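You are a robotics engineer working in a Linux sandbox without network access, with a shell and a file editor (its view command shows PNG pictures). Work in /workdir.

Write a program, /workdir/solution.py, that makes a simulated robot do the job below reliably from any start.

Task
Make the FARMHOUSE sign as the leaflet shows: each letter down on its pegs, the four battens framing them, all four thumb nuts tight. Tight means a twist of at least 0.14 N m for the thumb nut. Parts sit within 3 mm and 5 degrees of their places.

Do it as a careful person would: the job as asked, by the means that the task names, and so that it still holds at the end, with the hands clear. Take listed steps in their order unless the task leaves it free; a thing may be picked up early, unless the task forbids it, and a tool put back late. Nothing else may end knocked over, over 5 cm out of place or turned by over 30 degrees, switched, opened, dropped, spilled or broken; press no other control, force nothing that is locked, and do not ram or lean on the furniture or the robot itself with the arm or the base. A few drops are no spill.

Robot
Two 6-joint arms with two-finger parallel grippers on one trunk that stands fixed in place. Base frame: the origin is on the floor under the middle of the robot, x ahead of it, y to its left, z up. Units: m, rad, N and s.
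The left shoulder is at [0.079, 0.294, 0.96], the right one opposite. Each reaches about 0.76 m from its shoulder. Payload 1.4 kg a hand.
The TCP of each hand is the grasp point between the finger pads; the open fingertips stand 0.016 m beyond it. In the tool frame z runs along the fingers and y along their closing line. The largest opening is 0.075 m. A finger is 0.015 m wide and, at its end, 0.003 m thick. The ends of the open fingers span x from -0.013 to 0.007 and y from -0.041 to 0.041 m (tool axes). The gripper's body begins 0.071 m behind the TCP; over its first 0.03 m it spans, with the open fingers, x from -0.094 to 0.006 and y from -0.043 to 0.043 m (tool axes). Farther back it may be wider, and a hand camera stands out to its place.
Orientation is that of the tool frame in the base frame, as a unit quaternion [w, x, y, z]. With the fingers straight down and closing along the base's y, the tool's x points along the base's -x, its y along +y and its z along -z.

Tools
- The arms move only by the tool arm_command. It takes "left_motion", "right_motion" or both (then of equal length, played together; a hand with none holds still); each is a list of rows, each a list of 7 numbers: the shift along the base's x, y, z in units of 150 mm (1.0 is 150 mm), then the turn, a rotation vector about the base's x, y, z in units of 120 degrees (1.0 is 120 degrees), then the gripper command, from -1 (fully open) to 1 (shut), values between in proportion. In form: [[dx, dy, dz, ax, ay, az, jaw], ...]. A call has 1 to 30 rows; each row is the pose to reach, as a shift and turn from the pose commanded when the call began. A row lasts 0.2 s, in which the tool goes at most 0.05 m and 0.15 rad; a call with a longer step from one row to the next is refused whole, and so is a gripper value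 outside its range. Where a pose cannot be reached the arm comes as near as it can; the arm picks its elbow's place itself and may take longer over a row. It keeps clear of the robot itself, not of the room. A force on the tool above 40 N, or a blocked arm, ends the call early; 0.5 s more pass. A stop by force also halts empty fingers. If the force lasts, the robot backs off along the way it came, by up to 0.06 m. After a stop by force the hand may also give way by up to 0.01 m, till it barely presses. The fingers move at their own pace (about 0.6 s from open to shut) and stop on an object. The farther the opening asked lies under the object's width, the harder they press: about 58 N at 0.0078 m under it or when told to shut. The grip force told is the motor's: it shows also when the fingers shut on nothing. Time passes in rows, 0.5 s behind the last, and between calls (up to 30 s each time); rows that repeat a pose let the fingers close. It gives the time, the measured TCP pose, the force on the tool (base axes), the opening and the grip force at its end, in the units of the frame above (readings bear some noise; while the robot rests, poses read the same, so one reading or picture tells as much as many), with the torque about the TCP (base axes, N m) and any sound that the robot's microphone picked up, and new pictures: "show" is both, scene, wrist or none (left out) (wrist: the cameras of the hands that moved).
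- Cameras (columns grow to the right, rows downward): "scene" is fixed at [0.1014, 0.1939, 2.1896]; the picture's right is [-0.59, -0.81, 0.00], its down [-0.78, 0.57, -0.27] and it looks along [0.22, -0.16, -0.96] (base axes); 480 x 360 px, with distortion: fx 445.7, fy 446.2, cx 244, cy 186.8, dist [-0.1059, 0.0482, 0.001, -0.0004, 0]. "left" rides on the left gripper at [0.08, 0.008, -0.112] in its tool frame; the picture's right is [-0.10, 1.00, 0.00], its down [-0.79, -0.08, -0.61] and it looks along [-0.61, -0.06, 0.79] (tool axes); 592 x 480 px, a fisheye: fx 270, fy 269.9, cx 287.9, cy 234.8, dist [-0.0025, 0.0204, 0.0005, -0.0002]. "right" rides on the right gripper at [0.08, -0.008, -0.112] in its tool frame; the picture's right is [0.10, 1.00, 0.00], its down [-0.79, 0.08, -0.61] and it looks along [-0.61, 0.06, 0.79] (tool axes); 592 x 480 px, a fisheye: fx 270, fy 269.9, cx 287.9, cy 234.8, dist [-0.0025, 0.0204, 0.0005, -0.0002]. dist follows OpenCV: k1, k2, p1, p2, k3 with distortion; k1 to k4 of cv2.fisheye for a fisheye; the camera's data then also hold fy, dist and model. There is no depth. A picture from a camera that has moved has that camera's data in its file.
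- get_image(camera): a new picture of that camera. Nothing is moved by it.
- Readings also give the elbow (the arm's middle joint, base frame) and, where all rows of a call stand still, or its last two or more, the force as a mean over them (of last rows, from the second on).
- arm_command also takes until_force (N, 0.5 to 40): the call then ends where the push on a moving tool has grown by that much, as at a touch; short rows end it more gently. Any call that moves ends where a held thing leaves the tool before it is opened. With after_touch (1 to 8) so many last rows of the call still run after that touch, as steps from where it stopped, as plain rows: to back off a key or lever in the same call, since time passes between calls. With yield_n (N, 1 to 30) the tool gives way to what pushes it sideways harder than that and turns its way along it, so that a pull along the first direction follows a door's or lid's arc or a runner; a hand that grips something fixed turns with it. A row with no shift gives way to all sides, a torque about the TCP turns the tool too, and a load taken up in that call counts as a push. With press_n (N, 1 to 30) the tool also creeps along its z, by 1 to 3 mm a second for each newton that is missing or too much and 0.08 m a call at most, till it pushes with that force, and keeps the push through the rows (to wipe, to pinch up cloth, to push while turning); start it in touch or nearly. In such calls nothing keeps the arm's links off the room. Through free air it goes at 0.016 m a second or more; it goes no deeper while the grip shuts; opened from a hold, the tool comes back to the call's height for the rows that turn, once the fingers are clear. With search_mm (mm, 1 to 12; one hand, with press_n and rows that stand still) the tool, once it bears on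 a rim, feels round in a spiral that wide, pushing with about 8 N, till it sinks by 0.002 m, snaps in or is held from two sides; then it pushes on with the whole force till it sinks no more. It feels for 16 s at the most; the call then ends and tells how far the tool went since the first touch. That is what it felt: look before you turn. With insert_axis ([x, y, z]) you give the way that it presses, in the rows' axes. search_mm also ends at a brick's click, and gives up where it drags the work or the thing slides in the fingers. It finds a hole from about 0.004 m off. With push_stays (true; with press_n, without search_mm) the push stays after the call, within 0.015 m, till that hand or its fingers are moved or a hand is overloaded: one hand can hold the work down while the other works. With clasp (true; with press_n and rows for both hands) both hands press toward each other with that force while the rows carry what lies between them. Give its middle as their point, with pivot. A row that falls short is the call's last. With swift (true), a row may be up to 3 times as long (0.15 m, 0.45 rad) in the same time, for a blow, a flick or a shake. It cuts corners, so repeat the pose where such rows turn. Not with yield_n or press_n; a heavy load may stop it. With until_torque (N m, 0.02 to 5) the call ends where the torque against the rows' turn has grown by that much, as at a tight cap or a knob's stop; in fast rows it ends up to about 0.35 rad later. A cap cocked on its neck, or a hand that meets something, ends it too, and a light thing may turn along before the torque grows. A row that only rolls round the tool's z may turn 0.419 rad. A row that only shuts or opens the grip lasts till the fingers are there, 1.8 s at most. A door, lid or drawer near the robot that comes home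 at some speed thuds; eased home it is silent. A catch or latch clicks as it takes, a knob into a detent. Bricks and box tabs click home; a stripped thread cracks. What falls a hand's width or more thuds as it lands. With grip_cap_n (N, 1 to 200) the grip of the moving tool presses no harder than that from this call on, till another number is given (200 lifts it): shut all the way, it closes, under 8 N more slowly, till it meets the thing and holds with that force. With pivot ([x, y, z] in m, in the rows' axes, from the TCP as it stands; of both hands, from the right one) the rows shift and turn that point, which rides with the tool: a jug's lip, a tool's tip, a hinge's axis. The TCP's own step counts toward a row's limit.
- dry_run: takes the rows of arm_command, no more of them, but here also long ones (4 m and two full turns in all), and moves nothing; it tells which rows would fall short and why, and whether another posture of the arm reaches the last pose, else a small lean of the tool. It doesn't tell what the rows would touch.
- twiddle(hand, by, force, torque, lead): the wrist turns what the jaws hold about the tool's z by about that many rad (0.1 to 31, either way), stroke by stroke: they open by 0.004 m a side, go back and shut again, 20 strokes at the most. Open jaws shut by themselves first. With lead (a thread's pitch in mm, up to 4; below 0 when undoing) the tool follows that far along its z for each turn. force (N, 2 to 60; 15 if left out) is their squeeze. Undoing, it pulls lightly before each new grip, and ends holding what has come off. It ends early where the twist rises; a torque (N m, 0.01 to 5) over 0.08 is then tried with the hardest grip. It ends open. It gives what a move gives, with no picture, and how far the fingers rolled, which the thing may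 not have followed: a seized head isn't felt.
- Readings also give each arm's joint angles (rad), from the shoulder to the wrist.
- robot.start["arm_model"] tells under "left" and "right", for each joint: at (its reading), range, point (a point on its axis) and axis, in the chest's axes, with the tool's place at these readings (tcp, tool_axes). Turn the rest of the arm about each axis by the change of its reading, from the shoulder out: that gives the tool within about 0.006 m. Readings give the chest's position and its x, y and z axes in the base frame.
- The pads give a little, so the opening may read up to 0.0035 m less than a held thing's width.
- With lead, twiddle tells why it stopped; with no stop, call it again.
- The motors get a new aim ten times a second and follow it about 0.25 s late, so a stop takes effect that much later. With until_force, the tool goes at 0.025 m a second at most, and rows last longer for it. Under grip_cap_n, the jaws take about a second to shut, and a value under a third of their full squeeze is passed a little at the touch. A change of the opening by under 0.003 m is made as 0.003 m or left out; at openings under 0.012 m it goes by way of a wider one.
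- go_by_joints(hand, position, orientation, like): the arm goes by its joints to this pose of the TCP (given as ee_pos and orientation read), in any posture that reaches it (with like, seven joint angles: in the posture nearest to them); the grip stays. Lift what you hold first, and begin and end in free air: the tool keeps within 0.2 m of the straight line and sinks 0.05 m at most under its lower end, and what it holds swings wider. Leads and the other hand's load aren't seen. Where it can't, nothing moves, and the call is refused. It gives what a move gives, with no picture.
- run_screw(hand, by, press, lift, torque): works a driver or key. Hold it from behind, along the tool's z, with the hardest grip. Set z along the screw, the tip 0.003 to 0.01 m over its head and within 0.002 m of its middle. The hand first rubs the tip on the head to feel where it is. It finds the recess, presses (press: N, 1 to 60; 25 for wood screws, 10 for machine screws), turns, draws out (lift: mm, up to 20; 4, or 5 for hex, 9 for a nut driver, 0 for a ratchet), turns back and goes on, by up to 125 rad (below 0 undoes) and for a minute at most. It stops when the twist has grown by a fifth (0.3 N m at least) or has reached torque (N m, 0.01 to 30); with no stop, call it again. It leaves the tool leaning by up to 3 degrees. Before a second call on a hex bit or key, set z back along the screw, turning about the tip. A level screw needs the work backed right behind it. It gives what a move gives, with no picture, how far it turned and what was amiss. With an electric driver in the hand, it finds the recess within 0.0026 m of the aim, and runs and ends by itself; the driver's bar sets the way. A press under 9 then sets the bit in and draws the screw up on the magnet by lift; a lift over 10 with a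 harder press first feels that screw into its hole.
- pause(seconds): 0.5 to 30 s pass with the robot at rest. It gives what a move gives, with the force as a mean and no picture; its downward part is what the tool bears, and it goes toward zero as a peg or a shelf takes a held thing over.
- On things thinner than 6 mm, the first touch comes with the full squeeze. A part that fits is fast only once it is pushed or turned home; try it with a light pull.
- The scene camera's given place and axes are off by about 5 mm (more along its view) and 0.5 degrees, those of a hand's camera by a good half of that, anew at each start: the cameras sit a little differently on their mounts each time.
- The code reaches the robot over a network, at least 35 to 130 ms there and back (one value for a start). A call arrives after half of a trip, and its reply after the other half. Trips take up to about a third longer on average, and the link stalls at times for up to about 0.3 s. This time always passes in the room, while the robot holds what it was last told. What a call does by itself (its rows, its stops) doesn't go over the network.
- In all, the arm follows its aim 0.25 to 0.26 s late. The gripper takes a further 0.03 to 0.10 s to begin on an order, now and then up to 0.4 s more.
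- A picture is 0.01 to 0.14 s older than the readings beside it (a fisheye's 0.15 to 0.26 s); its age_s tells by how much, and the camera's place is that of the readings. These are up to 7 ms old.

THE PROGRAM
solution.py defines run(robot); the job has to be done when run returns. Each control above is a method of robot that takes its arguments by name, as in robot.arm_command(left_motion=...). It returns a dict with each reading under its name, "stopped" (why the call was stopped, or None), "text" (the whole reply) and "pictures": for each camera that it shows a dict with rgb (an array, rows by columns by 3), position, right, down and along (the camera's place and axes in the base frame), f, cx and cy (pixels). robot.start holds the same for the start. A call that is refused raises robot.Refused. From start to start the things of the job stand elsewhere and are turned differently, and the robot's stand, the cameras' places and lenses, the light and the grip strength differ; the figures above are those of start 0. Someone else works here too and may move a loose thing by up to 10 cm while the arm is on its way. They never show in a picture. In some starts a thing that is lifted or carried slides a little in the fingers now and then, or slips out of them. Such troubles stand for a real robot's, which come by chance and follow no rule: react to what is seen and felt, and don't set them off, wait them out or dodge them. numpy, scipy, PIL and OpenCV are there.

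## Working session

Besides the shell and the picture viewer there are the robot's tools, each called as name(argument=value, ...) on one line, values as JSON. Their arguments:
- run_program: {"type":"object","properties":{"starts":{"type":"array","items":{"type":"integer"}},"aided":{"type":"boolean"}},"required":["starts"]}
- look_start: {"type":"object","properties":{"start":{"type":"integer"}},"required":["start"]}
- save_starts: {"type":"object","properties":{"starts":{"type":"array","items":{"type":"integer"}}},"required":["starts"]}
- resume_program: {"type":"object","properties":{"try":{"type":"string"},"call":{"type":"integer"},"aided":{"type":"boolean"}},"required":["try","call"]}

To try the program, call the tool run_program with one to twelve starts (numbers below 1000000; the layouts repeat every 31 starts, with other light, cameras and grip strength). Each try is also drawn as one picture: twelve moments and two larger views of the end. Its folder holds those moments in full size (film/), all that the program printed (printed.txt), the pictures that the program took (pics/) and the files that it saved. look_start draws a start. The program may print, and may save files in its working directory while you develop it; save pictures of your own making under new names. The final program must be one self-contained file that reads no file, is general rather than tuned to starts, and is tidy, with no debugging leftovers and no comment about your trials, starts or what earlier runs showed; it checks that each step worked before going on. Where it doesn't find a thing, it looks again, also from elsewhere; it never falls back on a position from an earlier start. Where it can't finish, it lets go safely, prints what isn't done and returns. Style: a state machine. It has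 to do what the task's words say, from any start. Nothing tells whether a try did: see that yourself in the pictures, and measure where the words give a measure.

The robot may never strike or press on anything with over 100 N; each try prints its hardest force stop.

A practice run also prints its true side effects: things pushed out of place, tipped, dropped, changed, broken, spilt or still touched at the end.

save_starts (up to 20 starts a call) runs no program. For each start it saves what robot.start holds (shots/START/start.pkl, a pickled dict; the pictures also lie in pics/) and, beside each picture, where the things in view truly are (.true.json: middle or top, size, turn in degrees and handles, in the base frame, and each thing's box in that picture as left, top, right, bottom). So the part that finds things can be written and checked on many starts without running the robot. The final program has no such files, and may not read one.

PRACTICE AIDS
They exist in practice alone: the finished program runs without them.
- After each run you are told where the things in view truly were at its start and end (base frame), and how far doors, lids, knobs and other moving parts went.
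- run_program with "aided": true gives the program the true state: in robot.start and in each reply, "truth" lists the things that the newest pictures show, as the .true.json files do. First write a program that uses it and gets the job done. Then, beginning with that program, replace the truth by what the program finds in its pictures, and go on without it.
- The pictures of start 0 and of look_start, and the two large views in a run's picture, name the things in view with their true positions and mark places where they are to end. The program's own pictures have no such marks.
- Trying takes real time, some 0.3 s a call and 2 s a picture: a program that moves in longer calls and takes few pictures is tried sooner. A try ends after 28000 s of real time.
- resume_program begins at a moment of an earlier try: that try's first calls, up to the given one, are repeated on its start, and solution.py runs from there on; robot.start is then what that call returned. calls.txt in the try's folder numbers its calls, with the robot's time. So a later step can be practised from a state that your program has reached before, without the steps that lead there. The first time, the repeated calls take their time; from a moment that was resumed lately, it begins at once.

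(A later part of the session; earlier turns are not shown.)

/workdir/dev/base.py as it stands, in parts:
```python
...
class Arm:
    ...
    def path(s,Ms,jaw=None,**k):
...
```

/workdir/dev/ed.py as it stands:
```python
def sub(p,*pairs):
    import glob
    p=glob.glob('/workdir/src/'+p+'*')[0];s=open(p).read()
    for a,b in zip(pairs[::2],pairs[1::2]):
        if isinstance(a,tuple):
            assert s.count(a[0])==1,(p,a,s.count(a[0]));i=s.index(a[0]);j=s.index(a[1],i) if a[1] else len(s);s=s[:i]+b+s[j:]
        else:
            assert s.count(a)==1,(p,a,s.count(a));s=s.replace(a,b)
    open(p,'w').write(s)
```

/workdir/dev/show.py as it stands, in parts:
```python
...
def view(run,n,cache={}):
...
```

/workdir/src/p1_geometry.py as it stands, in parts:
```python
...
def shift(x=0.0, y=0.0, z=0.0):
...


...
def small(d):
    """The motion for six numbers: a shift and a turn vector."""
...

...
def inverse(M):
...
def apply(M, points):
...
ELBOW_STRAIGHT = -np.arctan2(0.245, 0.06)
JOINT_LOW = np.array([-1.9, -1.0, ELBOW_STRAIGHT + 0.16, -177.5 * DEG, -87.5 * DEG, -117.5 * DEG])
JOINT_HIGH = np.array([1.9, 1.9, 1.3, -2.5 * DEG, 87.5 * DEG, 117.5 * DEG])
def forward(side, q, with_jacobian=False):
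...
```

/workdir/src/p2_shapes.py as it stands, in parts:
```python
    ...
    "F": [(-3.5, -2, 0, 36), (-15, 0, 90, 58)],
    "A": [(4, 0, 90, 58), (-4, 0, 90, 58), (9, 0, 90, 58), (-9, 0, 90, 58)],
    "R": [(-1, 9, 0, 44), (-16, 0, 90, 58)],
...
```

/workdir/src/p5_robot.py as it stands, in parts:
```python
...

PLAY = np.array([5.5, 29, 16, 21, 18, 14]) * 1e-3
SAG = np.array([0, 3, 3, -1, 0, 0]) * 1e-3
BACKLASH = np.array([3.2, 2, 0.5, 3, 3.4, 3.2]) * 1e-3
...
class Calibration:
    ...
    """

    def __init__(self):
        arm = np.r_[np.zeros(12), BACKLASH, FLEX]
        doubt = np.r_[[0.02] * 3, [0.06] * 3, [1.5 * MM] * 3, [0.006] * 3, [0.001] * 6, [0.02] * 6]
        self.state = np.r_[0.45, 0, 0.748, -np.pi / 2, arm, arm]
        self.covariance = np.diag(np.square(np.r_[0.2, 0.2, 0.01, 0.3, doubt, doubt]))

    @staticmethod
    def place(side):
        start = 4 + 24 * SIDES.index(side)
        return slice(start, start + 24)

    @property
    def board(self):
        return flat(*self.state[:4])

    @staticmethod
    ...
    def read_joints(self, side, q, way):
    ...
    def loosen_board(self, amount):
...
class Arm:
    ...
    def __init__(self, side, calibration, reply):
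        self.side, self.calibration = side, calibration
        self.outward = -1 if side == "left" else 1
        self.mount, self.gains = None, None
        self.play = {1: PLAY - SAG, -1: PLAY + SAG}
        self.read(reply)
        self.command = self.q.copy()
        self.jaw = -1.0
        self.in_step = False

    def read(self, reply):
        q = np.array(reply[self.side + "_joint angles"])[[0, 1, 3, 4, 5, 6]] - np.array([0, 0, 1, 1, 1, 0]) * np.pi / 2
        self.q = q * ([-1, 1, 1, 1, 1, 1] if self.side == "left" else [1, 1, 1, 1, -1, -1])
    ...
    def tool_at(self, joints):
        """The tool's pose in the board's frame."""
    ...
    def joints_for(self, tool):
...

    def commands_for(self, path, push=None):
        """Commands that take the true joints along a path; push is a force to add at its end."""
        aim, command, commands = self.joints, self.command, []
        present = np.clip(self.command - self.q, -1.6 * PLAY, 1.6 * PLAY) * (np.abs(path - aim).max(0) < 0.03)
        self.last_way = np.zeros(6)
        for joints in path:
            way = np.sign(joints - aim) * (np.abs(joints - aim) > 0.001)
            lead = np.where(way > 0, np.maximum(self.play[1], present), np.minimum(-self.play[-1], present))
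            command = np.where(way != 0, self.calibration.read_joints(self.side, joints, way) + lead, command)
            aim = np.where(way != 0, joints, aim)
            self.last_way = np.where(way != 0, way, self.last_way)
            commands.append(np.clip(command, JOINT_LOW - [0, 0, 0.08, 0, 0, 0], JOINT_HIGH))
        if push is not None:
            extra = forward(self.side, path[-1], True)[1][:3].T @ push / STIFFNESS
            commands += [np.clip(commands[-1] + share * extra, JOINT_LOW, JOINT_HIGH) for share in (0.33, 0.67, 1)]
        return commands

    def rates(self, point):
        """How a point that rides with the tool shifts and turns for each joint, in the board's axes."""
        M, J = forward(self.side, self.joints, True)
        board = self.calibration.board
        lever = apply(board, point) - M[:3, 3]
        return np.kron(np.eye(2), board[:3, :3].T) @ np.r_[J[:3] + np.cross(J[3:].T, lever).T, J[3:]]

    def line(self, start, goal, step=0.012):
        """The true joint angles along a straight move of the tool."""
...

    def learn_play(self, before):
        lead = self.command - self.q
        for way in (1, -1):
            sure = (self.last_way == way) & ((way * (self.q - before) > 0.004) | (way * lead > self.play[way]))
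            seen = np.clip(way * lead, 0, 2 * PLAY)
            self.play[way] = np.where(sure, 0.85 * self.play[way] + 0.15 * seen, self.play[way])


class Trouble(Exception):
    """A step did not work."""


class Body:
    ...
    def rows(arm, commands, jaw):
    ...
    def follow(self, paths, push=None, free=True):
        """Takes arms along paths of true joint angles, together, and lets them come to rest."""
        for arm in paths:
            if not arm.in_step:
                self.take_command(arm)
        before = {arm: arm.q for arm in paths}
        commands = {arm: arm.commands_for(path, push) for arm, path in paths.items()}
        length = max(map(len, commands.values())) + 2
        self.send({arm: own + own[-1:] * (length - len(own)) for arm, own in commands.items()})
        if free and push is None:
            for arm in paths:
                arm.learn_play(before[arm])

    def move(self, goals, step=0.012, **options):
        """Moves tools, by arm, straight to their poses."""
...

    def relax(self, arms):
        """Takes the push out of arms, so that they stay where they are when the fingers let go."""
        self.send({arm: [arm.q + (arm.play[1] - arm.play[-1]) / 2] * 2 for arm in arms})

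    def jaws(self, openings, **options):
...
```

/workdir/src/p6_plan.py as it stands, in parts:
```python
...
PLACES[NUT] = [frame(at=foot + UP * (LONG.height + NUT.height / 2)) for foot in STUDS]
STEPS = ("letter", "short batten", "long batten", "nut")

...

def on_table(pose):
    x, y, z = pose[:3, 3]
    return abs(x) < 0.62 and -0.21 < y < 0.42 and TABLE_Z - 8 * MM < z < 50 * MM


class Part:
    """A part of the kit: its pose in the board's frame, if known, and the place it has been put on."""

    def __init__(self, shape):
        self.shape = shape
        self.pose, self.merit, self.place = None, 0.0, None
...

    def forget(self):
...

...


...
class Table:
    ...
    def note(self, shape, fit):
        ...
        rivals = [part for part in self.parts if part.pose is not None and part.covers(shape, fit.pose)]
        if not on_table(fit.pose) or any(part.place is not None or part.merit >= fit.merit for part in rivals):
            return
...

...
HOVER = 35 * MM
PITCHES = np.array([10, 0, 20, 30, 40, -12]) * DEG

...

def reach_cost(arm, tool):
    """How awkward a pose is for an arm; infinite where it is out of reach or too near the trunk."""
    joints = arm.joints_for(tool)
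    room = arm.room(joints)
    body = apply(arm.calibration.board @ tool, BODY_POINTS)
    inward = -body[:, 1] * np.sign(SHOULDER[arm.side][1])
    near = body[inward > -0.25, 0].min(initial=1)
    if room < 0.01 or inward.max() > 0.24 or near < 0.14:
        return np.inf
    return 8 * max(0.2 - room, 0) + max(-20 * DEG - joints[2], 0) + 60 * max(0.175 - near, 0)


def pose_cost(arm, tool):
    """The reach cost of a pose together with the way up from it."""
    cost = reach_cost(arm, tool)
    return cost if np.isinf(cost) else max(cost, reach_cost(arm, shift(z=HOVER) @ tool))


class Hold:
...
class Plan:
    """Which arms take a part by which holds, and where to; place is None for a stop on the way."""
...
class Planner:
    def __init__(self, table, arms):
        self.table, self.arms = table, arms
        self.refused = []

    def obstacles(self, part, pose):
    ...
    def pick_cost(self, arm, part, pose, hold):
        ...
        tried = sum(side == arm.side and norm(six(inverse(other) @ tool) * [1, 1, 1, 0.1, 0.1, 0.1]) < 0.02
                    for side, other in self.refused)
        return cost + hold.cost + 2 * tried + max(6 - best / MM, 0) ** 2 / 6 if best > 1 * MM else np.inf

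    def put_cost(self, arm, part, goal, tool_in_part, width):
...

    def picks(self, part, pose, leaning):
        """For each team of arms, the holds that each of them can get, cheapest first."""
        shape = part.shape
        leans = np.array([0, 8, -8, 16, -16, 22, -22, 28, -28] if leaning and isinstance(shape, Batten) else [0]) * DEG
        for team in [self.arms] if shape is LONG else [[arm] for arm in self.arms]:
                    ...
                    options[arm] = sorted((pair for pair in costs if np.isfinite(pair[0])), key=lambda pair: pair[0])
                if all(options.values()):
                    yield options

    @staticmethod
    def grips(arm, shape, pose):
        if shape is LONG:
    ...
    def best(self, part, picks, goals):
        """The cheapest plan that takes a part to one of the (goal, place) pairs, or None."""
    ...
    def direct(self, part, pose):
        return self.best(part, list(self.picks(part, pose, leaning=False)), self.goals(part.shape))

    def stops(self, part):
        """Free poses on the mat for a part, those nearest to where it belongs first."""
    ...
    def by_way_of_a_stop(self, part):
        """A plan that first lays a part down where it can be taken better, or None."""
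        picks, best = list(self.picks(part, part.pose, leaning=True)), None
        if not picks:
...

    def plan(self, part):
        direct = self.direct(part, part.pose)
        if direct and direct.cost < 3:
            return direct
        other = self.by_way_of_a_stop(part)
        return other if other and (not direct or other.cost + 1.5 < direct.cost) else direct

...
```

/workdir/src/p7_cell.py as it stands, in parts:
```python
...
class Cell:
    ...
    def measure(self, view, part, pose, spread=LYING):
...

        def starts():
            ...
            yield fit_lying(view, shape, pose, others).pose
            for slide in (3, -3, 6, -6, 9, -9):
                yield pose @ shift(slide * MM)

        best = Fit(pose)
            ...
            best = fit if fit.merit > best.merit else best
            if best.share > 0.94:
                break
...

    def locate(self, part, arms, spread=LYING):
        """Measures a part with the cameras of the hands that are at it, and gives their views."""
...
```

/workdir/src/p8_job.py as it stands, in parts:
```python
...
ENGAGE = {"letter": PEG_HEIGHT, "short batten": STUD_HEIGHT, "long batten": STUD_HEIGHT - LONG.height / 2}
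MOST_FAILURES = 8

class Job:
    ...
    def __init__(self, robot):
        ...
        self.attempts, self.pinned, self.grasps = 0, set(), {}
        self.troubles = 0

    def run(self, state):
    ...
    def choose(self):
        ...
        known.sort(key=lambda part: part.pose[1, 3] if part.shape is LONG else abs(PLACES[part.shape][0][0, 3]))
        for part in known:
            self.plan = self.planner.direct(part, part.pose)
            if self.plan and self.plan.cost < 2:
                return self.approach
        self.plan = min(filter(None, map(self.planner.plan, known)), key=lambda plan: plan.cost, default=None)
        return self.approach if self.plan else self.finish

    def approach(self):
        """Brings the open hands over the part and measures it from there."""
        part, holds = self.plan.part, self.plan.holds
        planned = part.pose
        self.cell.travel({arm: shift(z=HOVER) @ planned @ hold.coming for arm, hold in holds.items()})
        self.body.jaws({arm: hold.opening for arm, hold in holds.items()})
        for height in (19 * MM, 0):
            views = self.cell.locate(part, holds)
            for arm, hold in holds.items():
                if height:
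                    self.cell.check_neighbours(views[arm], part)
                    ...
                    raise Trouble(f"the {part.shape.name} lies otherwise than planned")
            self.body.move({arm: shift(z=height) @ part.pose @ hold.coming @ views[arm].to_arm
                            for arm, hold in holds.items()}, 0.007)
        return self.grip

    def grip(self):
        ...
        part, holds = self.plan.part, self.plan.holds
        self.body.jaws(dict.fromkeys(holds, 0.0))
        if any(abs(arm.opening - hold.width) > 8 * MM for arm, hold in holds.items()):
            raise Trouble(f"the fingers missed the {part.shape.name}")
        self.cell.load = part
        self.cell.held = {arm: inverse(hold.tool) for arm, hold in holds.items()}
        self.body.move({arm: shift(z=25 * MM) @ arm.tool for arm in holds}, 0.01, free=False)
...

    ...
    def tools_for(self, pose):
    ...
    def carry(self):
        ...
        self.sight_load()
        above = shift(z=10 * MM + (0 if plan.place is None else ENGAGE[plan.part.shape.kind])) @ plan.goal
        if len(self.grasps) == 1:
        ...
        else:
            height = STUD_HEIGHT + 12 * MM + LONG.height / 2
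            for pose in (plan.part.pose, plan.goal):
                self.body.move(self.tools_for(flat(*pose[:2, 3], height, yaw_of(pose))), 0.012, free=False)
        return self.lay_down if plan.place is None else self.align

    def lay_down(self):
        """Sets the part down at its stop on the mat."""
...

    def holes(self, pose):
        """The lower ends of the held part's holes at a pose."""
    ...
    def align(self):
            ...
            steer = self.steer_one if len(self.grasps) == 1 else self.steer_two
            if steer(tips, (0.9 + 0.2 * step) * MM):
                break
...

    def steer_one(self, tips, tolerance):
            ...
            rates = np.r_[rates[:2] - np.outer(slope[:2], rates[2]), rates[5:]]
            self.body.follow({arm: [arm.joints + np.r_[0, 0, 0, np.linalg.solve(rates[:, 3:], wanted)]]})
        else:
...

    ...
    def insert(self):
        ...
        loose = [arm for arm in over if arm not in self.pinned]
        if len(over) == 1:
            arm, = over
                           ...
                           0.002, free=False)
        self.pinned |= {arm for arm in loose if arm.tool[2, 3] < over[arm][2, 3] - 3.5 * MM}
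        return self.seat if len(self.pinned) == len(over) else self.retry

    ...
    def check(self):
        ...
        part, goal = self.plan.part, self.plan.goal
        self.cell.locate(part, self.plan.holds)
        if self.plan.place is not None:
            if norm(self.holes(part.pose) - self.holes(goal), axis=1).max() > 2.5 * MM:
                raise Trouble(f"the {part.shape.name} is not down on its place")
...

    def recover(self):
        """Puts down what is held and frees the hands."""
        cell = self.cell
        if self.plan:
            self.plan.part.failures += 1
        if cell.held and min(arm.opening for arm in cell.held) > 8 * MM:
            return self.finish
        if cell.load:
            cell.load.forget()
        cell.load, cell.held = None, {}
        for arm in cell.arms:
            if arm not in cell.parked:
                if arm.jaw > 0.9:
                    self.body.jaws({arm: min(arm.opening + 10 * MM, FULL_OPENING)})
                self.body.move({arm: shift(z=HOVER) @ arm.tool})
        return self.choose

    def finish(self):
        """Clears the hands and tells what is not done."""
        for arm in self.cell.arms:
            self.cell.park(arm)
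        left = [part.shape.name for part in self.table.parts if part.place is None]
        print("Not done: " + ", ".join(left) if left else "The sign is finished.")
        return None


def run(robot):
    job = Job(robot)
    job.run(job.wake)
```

View /workdir/v/o.png

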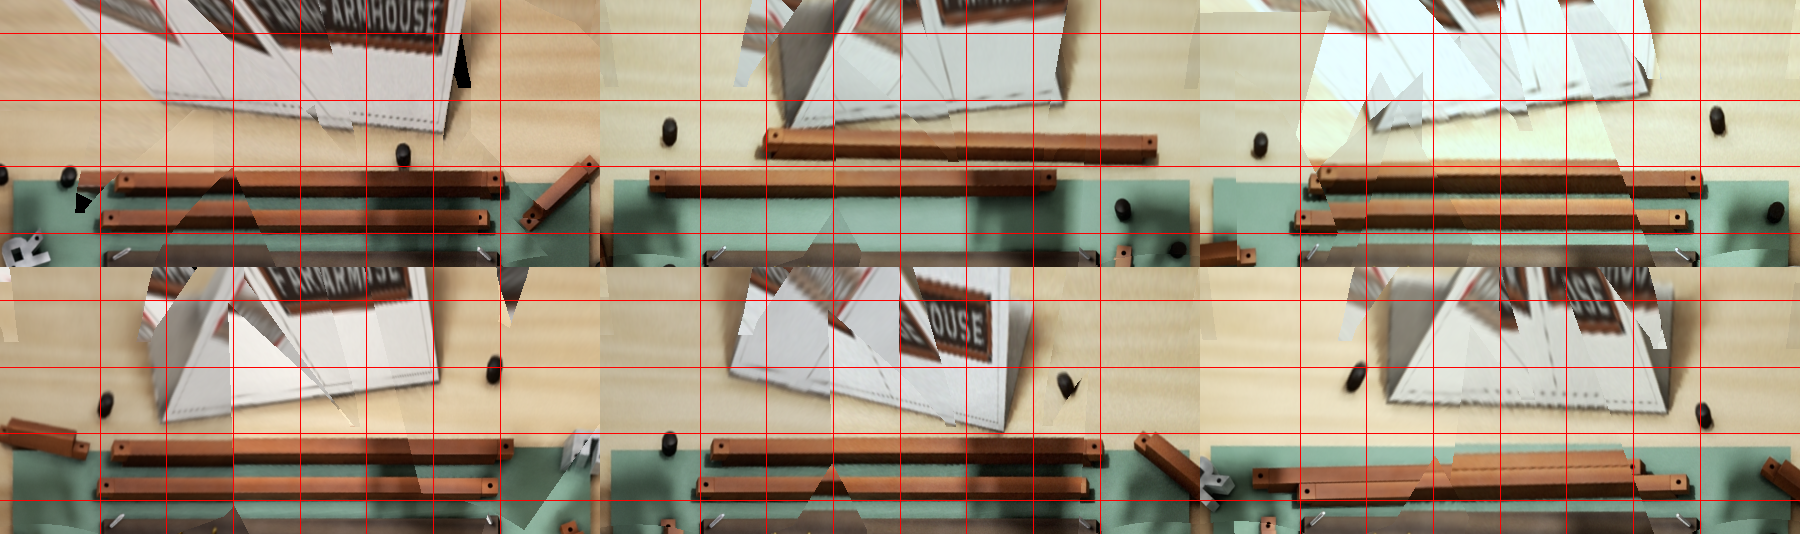

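```bash
cd /workdir/dev; cat > x3.py <<'E'
from ed import sub
sub('p1','ELBOW_STRAIGHT + 0.16','ELBOW_STRAIGHT + 0.3')
sub('p2','(4, 0, 90, 58), (-4, 0, 90, 58), ','')
sub('p5','SAG = np.array([0, 3, 3, -1, 0, 0])','SAG = np.array([0, 5, 3, -1, 0, 0])','[5.5, 29, 16, 21, 18, 14]','[6, 29, 15, 21, 18, 14]',
'''        self.in_step = False

''','''        self.in_step = False
        self.refused = []

''',
('    def commands_for','    def rates'),'''    def plays(self, joints):
        """The leads that move the joints up and down; the shoulder's grow with the arm's reach."""
        load = np.array([1, 1 - 0.36 * joints[2], 1, 1, 1, 1])
        return self.play[1] * load, -self.play[-1] * load

    def commands_for(self, path, push=None):
        """Commands that take the true joints along a path; push is a force to add at its end."""
        aim, command, commands = self.joints, self.command.copy(), []
        travel = np.abs(path - aim).max(0)
        present = np.clip(self.command - self.q, -1.4 * PLAY, 1.4 * PLAY) * (travel < 0.02)
        if travel[2] <= 0.001:
            command[2] = self.q[2] + np.mean(self.plays(aim), 0)[2]
        self.last_way = np.zeros(6)
        for joints in path:
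            way = np.sign(joints - aim) * (np.abs(joints - aim) > 0.001)
            up, down = self.plays(joints)
            lead = np.where(way > 0, np.maximum(up, present), np.minimum(down, present))
            command = np.where(way != 0, self.calibration.read_joints(self.side, joints, way) + lead, command)
            aim = np.where(way != 0, joints, aim)
            self.last_way = np.where(way != 0, way, self.last_way)
            commands.append(command)
        if push is not None:
            extra = forward(self.side, path[-1], True)[1][:3].T @ push / STIFFNESS
            commands += [command + share * extra for share in (0.33, 0.67, 1)]
        return list(np.clip(commands, JOINT_LOW - [0, 0, 0.15, 0, 0, 0], JOINT_HIGH))

''',
('    def learn_play','class Trouble'),'''    def learn_play(self, before):
        for way, lead in zip((1, -1), self.plays(self.q)):
            sure = (self.last_way == way) & (way * (self.q - before) > 0.004)
            ratio = np.clip((self.command - self.q) / lead, 0.4, 1.6)
            self.play[way] = np.where(sure, self.play[way] * (0.9 + 0.1 * ratio), self.play[way])


''',
'''        for arm in paths:
            if not arm.in_step:
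''','''        for arm, path in paths.items():
            if min(joints[2] for joints in path) < ELBOW_STRAIGHT + 0.01:
                raise Trouble("the way is out of reach")
            if not arm.in_step:
''',
'''    def relax(self, arms):''','''    def settle(self, goals, tolerance):
        """Moves tools to their poses, again where the readings show them off."""
        for _ in range(3):
            self.move(goals, 0.007)
            goals = {arm: goal for arm, goal in goals.items() if norm(arm.tool[:3, 3] - goal[:3, 3]) > tolerance}
            if not goals:
                break

    def allows(self, arm, tool):
        """Whether the robot would go to a pose without meeting itself; notes a pose that it would not."""
        joints = arm.joints_for(tool)
        commands = np.linspace(arm.command, self.calibration.read_joints(arm.side, joints, 0), 6)[1:]
        text = self.robot.dry_run(**{arm.side + "_motion": self.rows(arm, commands, arm.jaw)})["text"]
        if "row 5:" in text:
            arm.refused.append(joints)
        return "row 5:" not in text

    def relax(self, arms):''',
'[arm.q + (arm.play[1] - arm.play[-1]) / 2] * 2','[arm.q + np.mean(arm.plays(arm.q), 0)] * 2')
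sub('p6',
('def on_table','class Part'),'''def on_table(shape, pose):
    """Whether a part could lie there; the pictures on the leaflet are no parts."""
    x, y, z = pose[:3, 3]
    on_leaflet = abs(x) < LEAFLET_X - 0.05 and y > (LEAFLET_Y if shape.kind == "letter" else LEAFLET_Y + 0.08)
    return abs(x) < 0.62 and -0.21 < y < 0.42 and TABLE_Z - 8 * MM < z < 50 * MM and not on_leaflet


''','not on_table(fit.pose)','not on_table(shape, fit.pose)',
'''STEPS = (''','''LEAFLET_X, LEAFLET_Y = 0.29, 0.2
STEPS = (''',
('def reach_cost','def pose_cost'),'''def reach_cost(arm, tool):
    """How awkward a pose is for an arm; infinite where it is out of reach or too near the trunk."""
    joints = arm.joints_for(tool)
    room = arm.room(joints)
    body = apply(tool, BODY_POINTS)
    ahead, aside, _ = apply(arm.calibration.board, body).T
    inward = aside * arm.outward
    near = ahead[inward > -0.25].min(initial=1)
    if (room < 0.01 or inward.max() > 0.24 or near < 0.14
            or any(np.abs(joints - other).max() < 0.12 for other in arm.refused)):
        return np.inf
    front = max(LEAFLET_Y, tool[1, 3] + 0.01 if tool[2, 3] < 0.06 else 0)
    leaflet = (body[:, 1] - front - 0.2 * body[:, 2])[np.abs(body[:, 0]) < LEAFLET_X].max(initial=0)
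    stretch, fold = max(-20 * DEG - joints[2], 0), max(joints[2] - 45 * DEG, 0)
    return 8 * max(0.2 - room, 0) + stretch + 4 * stretch ** 2 + 6 * fold + 60 * (max(0.175 - near, 0) + leaflet)


''',
'''        self.refused = []
''','''        self.tried = []
''','for side, other in self.refused)','for side, other in self.tried)',
'''    def picks(self, part, pose, leaning):''','''    def picks(self, part, pose):''',
'''[0, 8, -8, 16, -16, 22, -22, 28, -28] if leaning and isinstance(shape, Batten) else [0]) * DEG''','''LEANS if isinstance(shape, Batten) else [0]) * DEG''',
'''PITCHES = ''','''LEANS = (0, 6, -6, 12, -12, 18, -18, 24, -24, 30, -30)
PITCHES = ''',
'''                if all(options.values()):
                    yield options
''','''                if all(options.values()):
                    yield options
                    if max(own[0][0] for own in options.values()) < 0.6:
                        break
''',
'self.picks(part, pose, leaning=False)','self.picks(part, pose)','self.picks(part, part.pose, leaning=True)','self.picks(part, part.pose)',
'''        if direct and direct.cost < 3:
            return direct
''','''        if direct and (direct.cost < 3 or part.shape is LONG):
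            return direct
''',
'''    @staticmethod
    def viewpoint''','''    def set_aside(self, part, held):
        """A plan that lays a held part on a free stop, or None."""
        for poses in self.stops(part):
            costs = [sum(self.put_cost(arm, part, pose, inverse(grasp), arm.opening) for arm, grasp in held.items())
                     for pose in poses]
            if min(costs) < 3:
                return Plan(part, dict.fromkeys(held), poses[np.argmin(costs)], None, min(costs))
        return None

    @staticmethod
    def viewpoint''')
sub('p7','''            for slide in (3, -3, 6, -6, 9, -9):
                yield pose @ shift(slide * MM)
''','''            for slide in (3 * MM, -3 * MM, 6 * MM, -6 * MM, 10 * MM, -10 * MM):
                yield shift(*(slide * view.tool[:3, 0])) @ pose
                yield shift(*(slide * view.tool[:3, 2])) @ pose
''','''            if best.share > 0.94:''','''            if best.share > 0.92:''')
sub('p8',
('        for part in known:\n','    def approach'),'''        for part in known:
            self.plan = self.planner.direct(part, part.pose)
            if self.plan and self.plan.cost < 2 + part.failures:
                return self.vet
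        self.plan = min(filter(None, map(self.planner.plan, known)), key=lambda plan: plan.cost, default=None)
        return self.vet if self.plan else self.finish

    def vet(self):
        """Has the robot confirm that it can take the plan's poses."""
        plan = self.plan
        for arm, hold in plan.holds.items():
            for tool in (plan.part.pose @ hold.coming, plan.goal @ hold.tool):
                if not self.body.allows(arm, tool) or not self.body.allows(arm, shift(z=HOVER) @ tool):
                    return self.choose
        return self.approach

''',
'''            self.body.move({arm: shift(z=height) @ part.pose @ hold.coming @ views[arm].to_arm
                            for arm, hold in holds.items()}, 0.007)
''','''            self.aims = {arm: shift(z=height) @ part.pose @ hold.coming @ views[arm].to_arm for arm, hold in holds.items()}
            self.body.settle(self.aims, 2.5 * MM + height / 4)
''',
'''        self.body.jaws(dict.fromkeys(holds, 0.0))
''','''        misses = {arm: six(inverse(self.aims[arm]) @ arm.tool) * [1, 0, 1, 0, 1, 0] for arm in holds}
        self.body.jaws(dict.fromkeys(holds, 0.0))
''','{arm: inverse(hold.tool) for arm, hold in holds.items()}','{arm: inverse(hold.tool @ small(misses[arm])) for arm, hold in holds.items()}',
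('            height = STUD_HEIGHT + 12','        return self.lay_down if'),'''            height = STUD_HEIGHT + 18 * MM + LONG.height / 2
            for pose in (plan.part.pose, plan.goal):
                self.body.move(self.tools_for(shift(z=height - pose[2, 3]) @ pose), 0.012, free=False)
''',
'(0.9 + 0.2 * step) * MM','(TOLERANCE[part.shape.kind] + 0.2 * step) * MM',
'''MOST_FAILURES''' + ''' = 8''','''TOLERANCE = {"letter": 1.4, "short batten": 1.1, "long batten": 1.0}
MOST_FAILURES = 8''',
'np.linalg.solve(rates[:, 3:], wanted)','np.linalg.solve(rates[:, 3:], 0.8 * wanted)',
('        if len(over) == 1:','        self.pinned |='),'''        paths = {}
        for arm in loose:
            start = arm.joints
            if len(over) == 1:
                drop = min(over[arm][2, 3] - 1 * MM - arm.tool[2, 3], 0)
                start = start + np.eye(6)[1] * drop / arm.rates(arm.tool[:3, 3])[2, 1]
            tool = arm.tool_at(start)
            paths[arm] = (list(np.linspace(arm.joints, start, 4)[1:]) + [start]
                          + arm.line(tool, shift(z=over[arm][2, 3] - 9 * MM - tool[2, 3]) @ tool, 0.002))
        self.body.follow(paths, free=False)
''','over[arm][2, 3] - 3.5 * MM','over[arm][2, 3] - 4 * MM',
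'''            if norm(self.holes(part.pose) - self.holes(goal), axis=1).max() > 2.5 * MM:''','''            if norm((self.holes(part.pose) - self.holes(goal)) * [1, 1, 0.6], axis=1).max() > 2.5 * MM:''',
('    def recover(self)','    def finish'),'''    def recover(self):
        """Frees the hands after a step that did not work."""
        cell = self.cell
        if self.plan:
            self.plan.part.failures += 1
            self.planner.tried += [(arm.side, aim) for arm, aim in self.aims.items()]
        self.aims = {}
        if cell.held and min(arm.opening for arm in cell.held) > 8 * MM:
            return self.set_aside
        return self.let_go

    def set_aside(self):
        """Lays a part that is still in the fingers on a free spot, by the readings alone."""
        cell, held = self.cell, self.cell.held
        self.plan = self.planner.set_aside(cell.load, held)
        if self.plan and self.plan.part.failures <= MOST_FAILURES + 2:
            self.grasps = {arm: inverse(grasp) for arm, grasp in held.items()}
            self.body.move({arm: shift(z=HOVER) @ arm.tool for arm in held}, 0.01, free=False)
            cell.load.pose = next(arm.tool @ grasp for arm, grasp in held.items())
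            self.take_over(shift(z=20 * MM) @ self.plan.goal)
            self.body.move(self.tools_for(self.plan.goal), 0.004, free=False)
        return self.let_go

    def let_go(self):
        """Opens the fingers and draws the hands up; what they held has to be found again."""
        cell = self.cell
        if cell.load:
            cell.load.pose = next(arm.tool @ grasp for arm, grasp in cell.held.items())
            cell.load.forget()
        cell.load, cell.held = None, {}
        busy = [arm for arm in cell.arms if arm not in cell.parked]
        for arm in busy:
            if arm.jaw > 0.9:
                self.body.relax([arm])
                self.body.jaws({arm: min(arm.opening + 10 * MM, FULL_OPENING)})
        for arm in busy:
            if arm.tool[2, 3] < 60 * MM:
                self.body.move({arm: shift(z=HOVER) @ arm.tool})
        return self.choose

''',
('        above = shift(z=10','    def lay_down'),'''        if any(np.isinf(self.planner.put_cost(arm, plan.part, plan.goal, inverse(grasp), arm.opening - 3 * MM))
               for arm, grasp in self.cell.held.items()):
            raise Trouble(f"the {plan.part.shape.name} sits otherwise in the fingers than planned")
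        self.take_over(shift(z=10 * MM + (0 if plan.place is None else ENGAGE[plan.part.shape.kind])) @ plan.goal)
        return self.lay_down if plan.place is None else self.align

    def take_over(self, above):
        if len(self.grasps) == 1:
            self.cell.travel(self.tools_for(above))
            return
        height = STUD_HEIGHT + 18 * MM + LONG.height / 2
        for pose in (self.cell.load.pose, above):
            self.body.move(self.tools_for(shift(z=height - pose[2, 3]) @ pose), 0.012, free=False)

''',
'''        self.troubles = 0
''','''        self.aims = {}
        self.troubles = 0
''',
'''        self.cell.locate(part, self.plan.holds)
''','''        self.cell.locate(part, self.plan.holds)
        self.cell.calibration.loosen_board(0.5 * MM)
''')
E
python3 x3.py; (timeout 550 python3 pl1.py $(seq 0 15) > /tmp/a.txt & timeout 550 python3 pl1.py $(seq 16 30) > /tmp/b.txt; wait); cat /tmp/a.txt /tmp/b.txt | sed -E 's/ ([FARMHOUSE]|sh):[lr][01]\.[0-9]//g; s/l\((-?[0-9]+)\)r\(-?[0-9]+\)/(\1)/g'; grep -h -A3 dry_run ../runs/00*/calls.txt | head -5; grep -l dry_run *.py ../old/* 2>/dev/null
```

```text
0 lo:lr0.1 lo:(12)1.8 1s
1 U*:r0.3 lo:(6)1.3 lo:(12)3.1 3s
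2 lo:lr0.2 lo:(12)1.5 1s
3 U*:r0.1 lo:(12)2.7 lo:(-30)8.1 3s
4 lo:lr0.1 lo:(12)1.6 1s
5 U*:r0.6 sh:l(12)1.7 lo:(12)2.7 lo:(24)7.8 4s
6 sh:l(6)1.1 lo:(6)1.2 lo:(12)2.9 2s
7 S:r2.3 lo:lr0.1 lo:(6)1.1 1s
8 E*:r1.7 sh:l(30)8.0 lo:(6)1.4 lo:(12)3.1 3s
9 M*:l0.6 sh:r(-24)3.9 lo:(24)6.1 STUCK['long batten'] 8s
10 H:r2.0 sh:l(-12)1.6 lo:lr0.1 lo:(6)1.1 1s
11 lo:lr0.1 lo:(12)1.6 1s
12 U*:r0.1 lo:(6)1.2 lo:(12)2.9 2s
13 A:l2.1 lo:(18)3.9 lo:(24)7.0 2s
14 O:r2.3 sh:r(-12)1.3 lo:lr0.1 lo:(-6)1.1 1s
15 lo:lr0.3 lo:(6)1.1 2s
16 lo:(12)2.9 lo:(6)3.5 4s
17 sh:r(-12)2.0 lo:(6)2.1 lo:(12)2.8 2s
18 E:r2.9 sh:r(-6)2.1 lo:lr0.1 lo:(6)1.3 1s
19 U*:r1.3 lo:lr0.1 lo:(6)1.3 2s
20 U*:r0.1 sh:r(6)1.8 sh:l(-12)3.3 lo:(6)1.2 lo:(12)2.9 4s
21 U*:r0.3 lo:lr0.1 lo:(6)1.1 2s
22 H:r2.4 F:l5.0 lo:lr0.1 lo:lr1.7 2s
23 sh:r(12)3.7 lo:(24)6.4 STUCK['long batten'] 6s
24 M:l2.2 U*:r0.1 lo:(6)1.0 lo:(12)2.7 3s
25 E:r2.0 sh:r(-6)0.8 sh:l(18)3.9 lo:(6)1.0 lo:(24)4.8 3s
26 sh:r(6)1.4 lo:lr0.3 lo:(12)1.7 1s
27 lo:(6)1.2 lo:(12)2.9 2s
28 A:l2.0 U*:r1.2 F:l2.8 lo:lr0.3 lo:(6)1.4 2s
29 M*:r0.4 lo:(6)1.0 lo:(12)2.7 6s
30 U:r2.2 lo:lr0.3 lo:(6)1.0 1s
1 0.1 s dry_run
2 2.5 s arm_command
3 2.6 s dry_run
4 5.1 s arm_command
5 5.2 s dry_run
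x3.py
```

```bash
cd /workdir; ls; wc -l src/*.py dev/*.py; cat solution.py; cat src/p1_geometry.py
```

```text
dev
old
pics
runs
shots
solution.py
src
start0
v
   139 src/p1_geometry.py
   304 src/p2_shapes.py
   168 src/p3_view.py
   216 src/p4_find.py
   301 src/p5_robot.py
   354 src/p6_plan.py
   145 src/p7_cell.py
   326 src/p8_job.py
     9 dev/a1.py
    22 dev/a2.py
     9 dev/a3.py
    33 dev/b1.py
    27 dev/b2.py
    22 dev/b3.py
    42 dev/b4.py
    30 dev/b5.py
    43 dev/b6.py
    97 dev/base.py
    19 dev/c1.py
    14 dev/dv.py
    14 dev/e1.py
    20 dev/e10.py
    11 dev/e11.py
    12 dev/e2.py
    12 dev/e3.py
    15 dev/e4.py
    23 dev/e5.py
     8 dev/e6.py
     8 dev/e7.py
     7 dev/e8.py
    12 dev/e9.py
     9 dev/ed.py
    40 dev/ef.py
    16 dev/glyph.py
    16 dev/h1.py
     9 dev/h2.py
    31 dev/h3.py
    20 dev/h4.py
    32 dev/h5.py
    83 dev/harness.py
    16 dev/ih.py
    27 dev/kin0.py
    32 dev/lay.py
    36 dev/pl1.py
    12 dev/rec.py
     7 dev/s1.py
    17 dev/s2.py
     5 dev/s3.py
    11 dev/s4.py
    10 dev/s5.py
    17 dev/s6.py
    23 dev/show.py
    17 dev/sm.py
    18 dev/st.py
     8 dev/sv.py
    14 dev/sv2.py
    14 dev/sv3.py
     7 dev/t1.py
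    16 dev/t10.py
    13 dev/t2.py
    34 dev/t3.py
    19 dev/t4.py
     6 dev/t5.py
    29 dev/t6.py
    12 dev/t7.py
    11 dev/t8.py
    16 dev/t9.py
    10 dev/u1.py
   183 dev/x1.py
   305 dev/x2.py
   249 dev/x3.py
  3912 total
import sys; sys.path.insert(0,'/workdir/dev')
import harness
def run(robot):
    harness.main(robot,stop=lambda j,n: n=='choose' and j.troubles>7)
"""Builds the FARMHOUSE sign: nine letters, two short battens, two long battens, four thumb nuts.

Every part is found in the hand cameras' pictures, measured again in the fingers and steered onto
its pegs or studs against the board as the same picture shows it. Lengths are in metres and angles
in radians; the shapes of the parts are written in millimetres.
"""
import cv2
import numpy as np
from numpy.linalg import norm

MM = 0.001
DEG = np.pi / 180
UP = np.array([0.0, 0.0, 1.0])
SIDES = ("left", "right")


# ---------------------------------------------------------------- rigid motions

def turn(vector):
    return cv2.Rodrigues(np.asarray(vector, float))[0]


def turn_vector(R):
    w = np.array([R[2, 1] - R[1, 2], R[0, 2] - R[2, 0], R[1, 0] - R[0, 1]]) / 2
    sine, cosine = norm(w), (np.trace(R) - 1) / 2
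    if cosine < -0.99:
        return cv2.Rodrigues(R)[0].ravel()
    return w * (np.arctan2(sine, cosine) / sine if sine > 1e-12 else 1.0)


def frame(R=None, at=None):
    M = np.eye(4)
    if R is not None:
        M[:3, :3] = R
    if at is not None:
        M[:3, 3] = at
    return M


def shift(x=0.0, y=0.0, z=0.0):
    return frame(at=(x, y, z))


def flat(x, y, z, yaw):
    return frame(turn(UP * yaw), (x, y, z))


def small(d):
    """The motion for six numbers: a shift and a turn vector."""
    return frame(turn(d[3:6]), d[:3])


def six(M):
    return np.r_[M[:3, 3], turn_vector(M[:3, :3])]


def inverse(M):
    return frame(M[:3, :3].T, -M[:3, :3].T @ M[:3, 3])


def apply(M, points):
    return np.asarray(points) @ M[:3, :3].T + M[:3, 3]


def between(A, B, share):
    R = turn(share * turn_vector(B[:3, :3] @ A[:3, :3].T)) @ A[:3, :3]
    return frame(R, A[:3, 3] + share * (B[:3, 3] - A[:3, 3]))


def yaw_of(M):
    return np.arctan2(M[1, 0], M[0, 0])


def tilt_of(M):
    return np.arccos(np.clip(M[2, 2], -1, 1))


def wrap(angle):
    return (angle + np.pi) % (2 * np.pi) - np.pi


def unit(v):
    return v / (norm(v, axis=-1, keepdims=True) + 1e-12)


def quaternion(R):
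    v = turn_vector(R)
    return [float(a) for a in np.r_[np.cos(norm(v) / 2), unit(v) * np.sin(norm(v) / 2)]]


# ---------------------------------------------------------------- the arm's links

DOWN = np.diag([-1.0, 1.0, -1.0])
JOINT_AXES = np.array([[0, 0, 1], [0, 1, 0], [0, 1, 0], [0, 1, 0], [1, 0, 0], [0, 0, 1]], float)
JOINT_POINTS = np.array([[60, 0, 0], [80, 0, 0], [80, 0, 264], [325, 0, 324], [325, 0, 250], [325, 0, 250]]) * MM
TOOL_AT_ZERO = frame(DOWN, np.array([281, 0, 83.7]) * MM)
SHOULDER = {"left": np.array([0, 0.3, 0.96]), "right": np.array([0, -0.3, 0.96])}
UPPER_ARM, FOREARM, WRIST = 0.264, np.hypot(0.245, 0.06), 0.074
ELBOW_STRAIGHT = -np.arctan2(0.245, 0.06)
JOINT_LOW = np.array([-1.9, -1.0, ELBOW_STRAIGHT + 0.3, -177.5 * DEG, -87.5 * DEG, -117.5 * DEG])
JOINT_HIGH = np.array([1.9, 1.9, 1.3, -2.5 * DEG, 87.5 * DEG, 117.5 * DEG])


def forward(side, q, with_jacobian=False):
    M = frame(at=SHOULDER[side])
    axes, points = [], []
    for axis, point, angle in zip(JOINT_AXES, JOINT_POINTS, q):
        axes.append(M[:3, :3] @ axis)
        points.append(apply(M, point))
        R = turn(axis * angle)
        M = M @ frame(R, point - R @ point)
    M = M @ TOOL_AT_ZERO
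    if not with_jacobian:
        return M
    return M, np.vstack([np.cross(axes, M[:3, 3] - np.array(points)).T, np.transpose(axes)])


def backward(side, M):
    """The joint angles of a tool pose, elbow up; beyond its reach the arm is taken as stretched."""
    R = M[:3, :3] @ DOWN
    wrist = M[:3, 3] - SHOULDER[side] + R @ (JOINT_POINTS[5] - TOOL_AT_ZERO[:3, 3]) - JOINT_POINTS[0]
    swing = np.arctan2(wrist[1], wrist[0])
    Q = turn(-swing * UP) @ R
    pitch = np.arctan2(Q[0, 2], Q[2, 2])
    x = np.hypot(wrist[0], wrist[1]) - 0.02 + WRIST * np.sin(pitch)
    z = wrist[2] + WRIST * np.cos(pitch)
    a, b = UPPER_ARM, FOREARM
    d = np.clip(np.hypot(x, z), 0.05, a + b - 1e-9)
    shoulder = np.arctan2(x, z) - np.arccos((a * a + d * d - b * b) / (2 * a * d))
    elbow = np.pi - np.arccos((a * a + b * b - d * d) / (2 * a * b)) + ELBOW_STRAIGHT
    return np.array([swing, shoulder, elbow, pitch - shoulder - elbow,
                     -np.arcsin(np.clip(Q[1, 2], -1, 1)), np.arctan2(Q[1, 0], Q[1, 1])])


def pointing(yaw, pitch=0.0, lean=0.0):
    """Fingers down, the camera looking toward yaw; pitch lifts the fingers that way, lean sideways."""
    return turn(UP * yaw) @ turn([0, -pitch, 0]) @ turn([lean, 0, 0]) @ DOWN
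```

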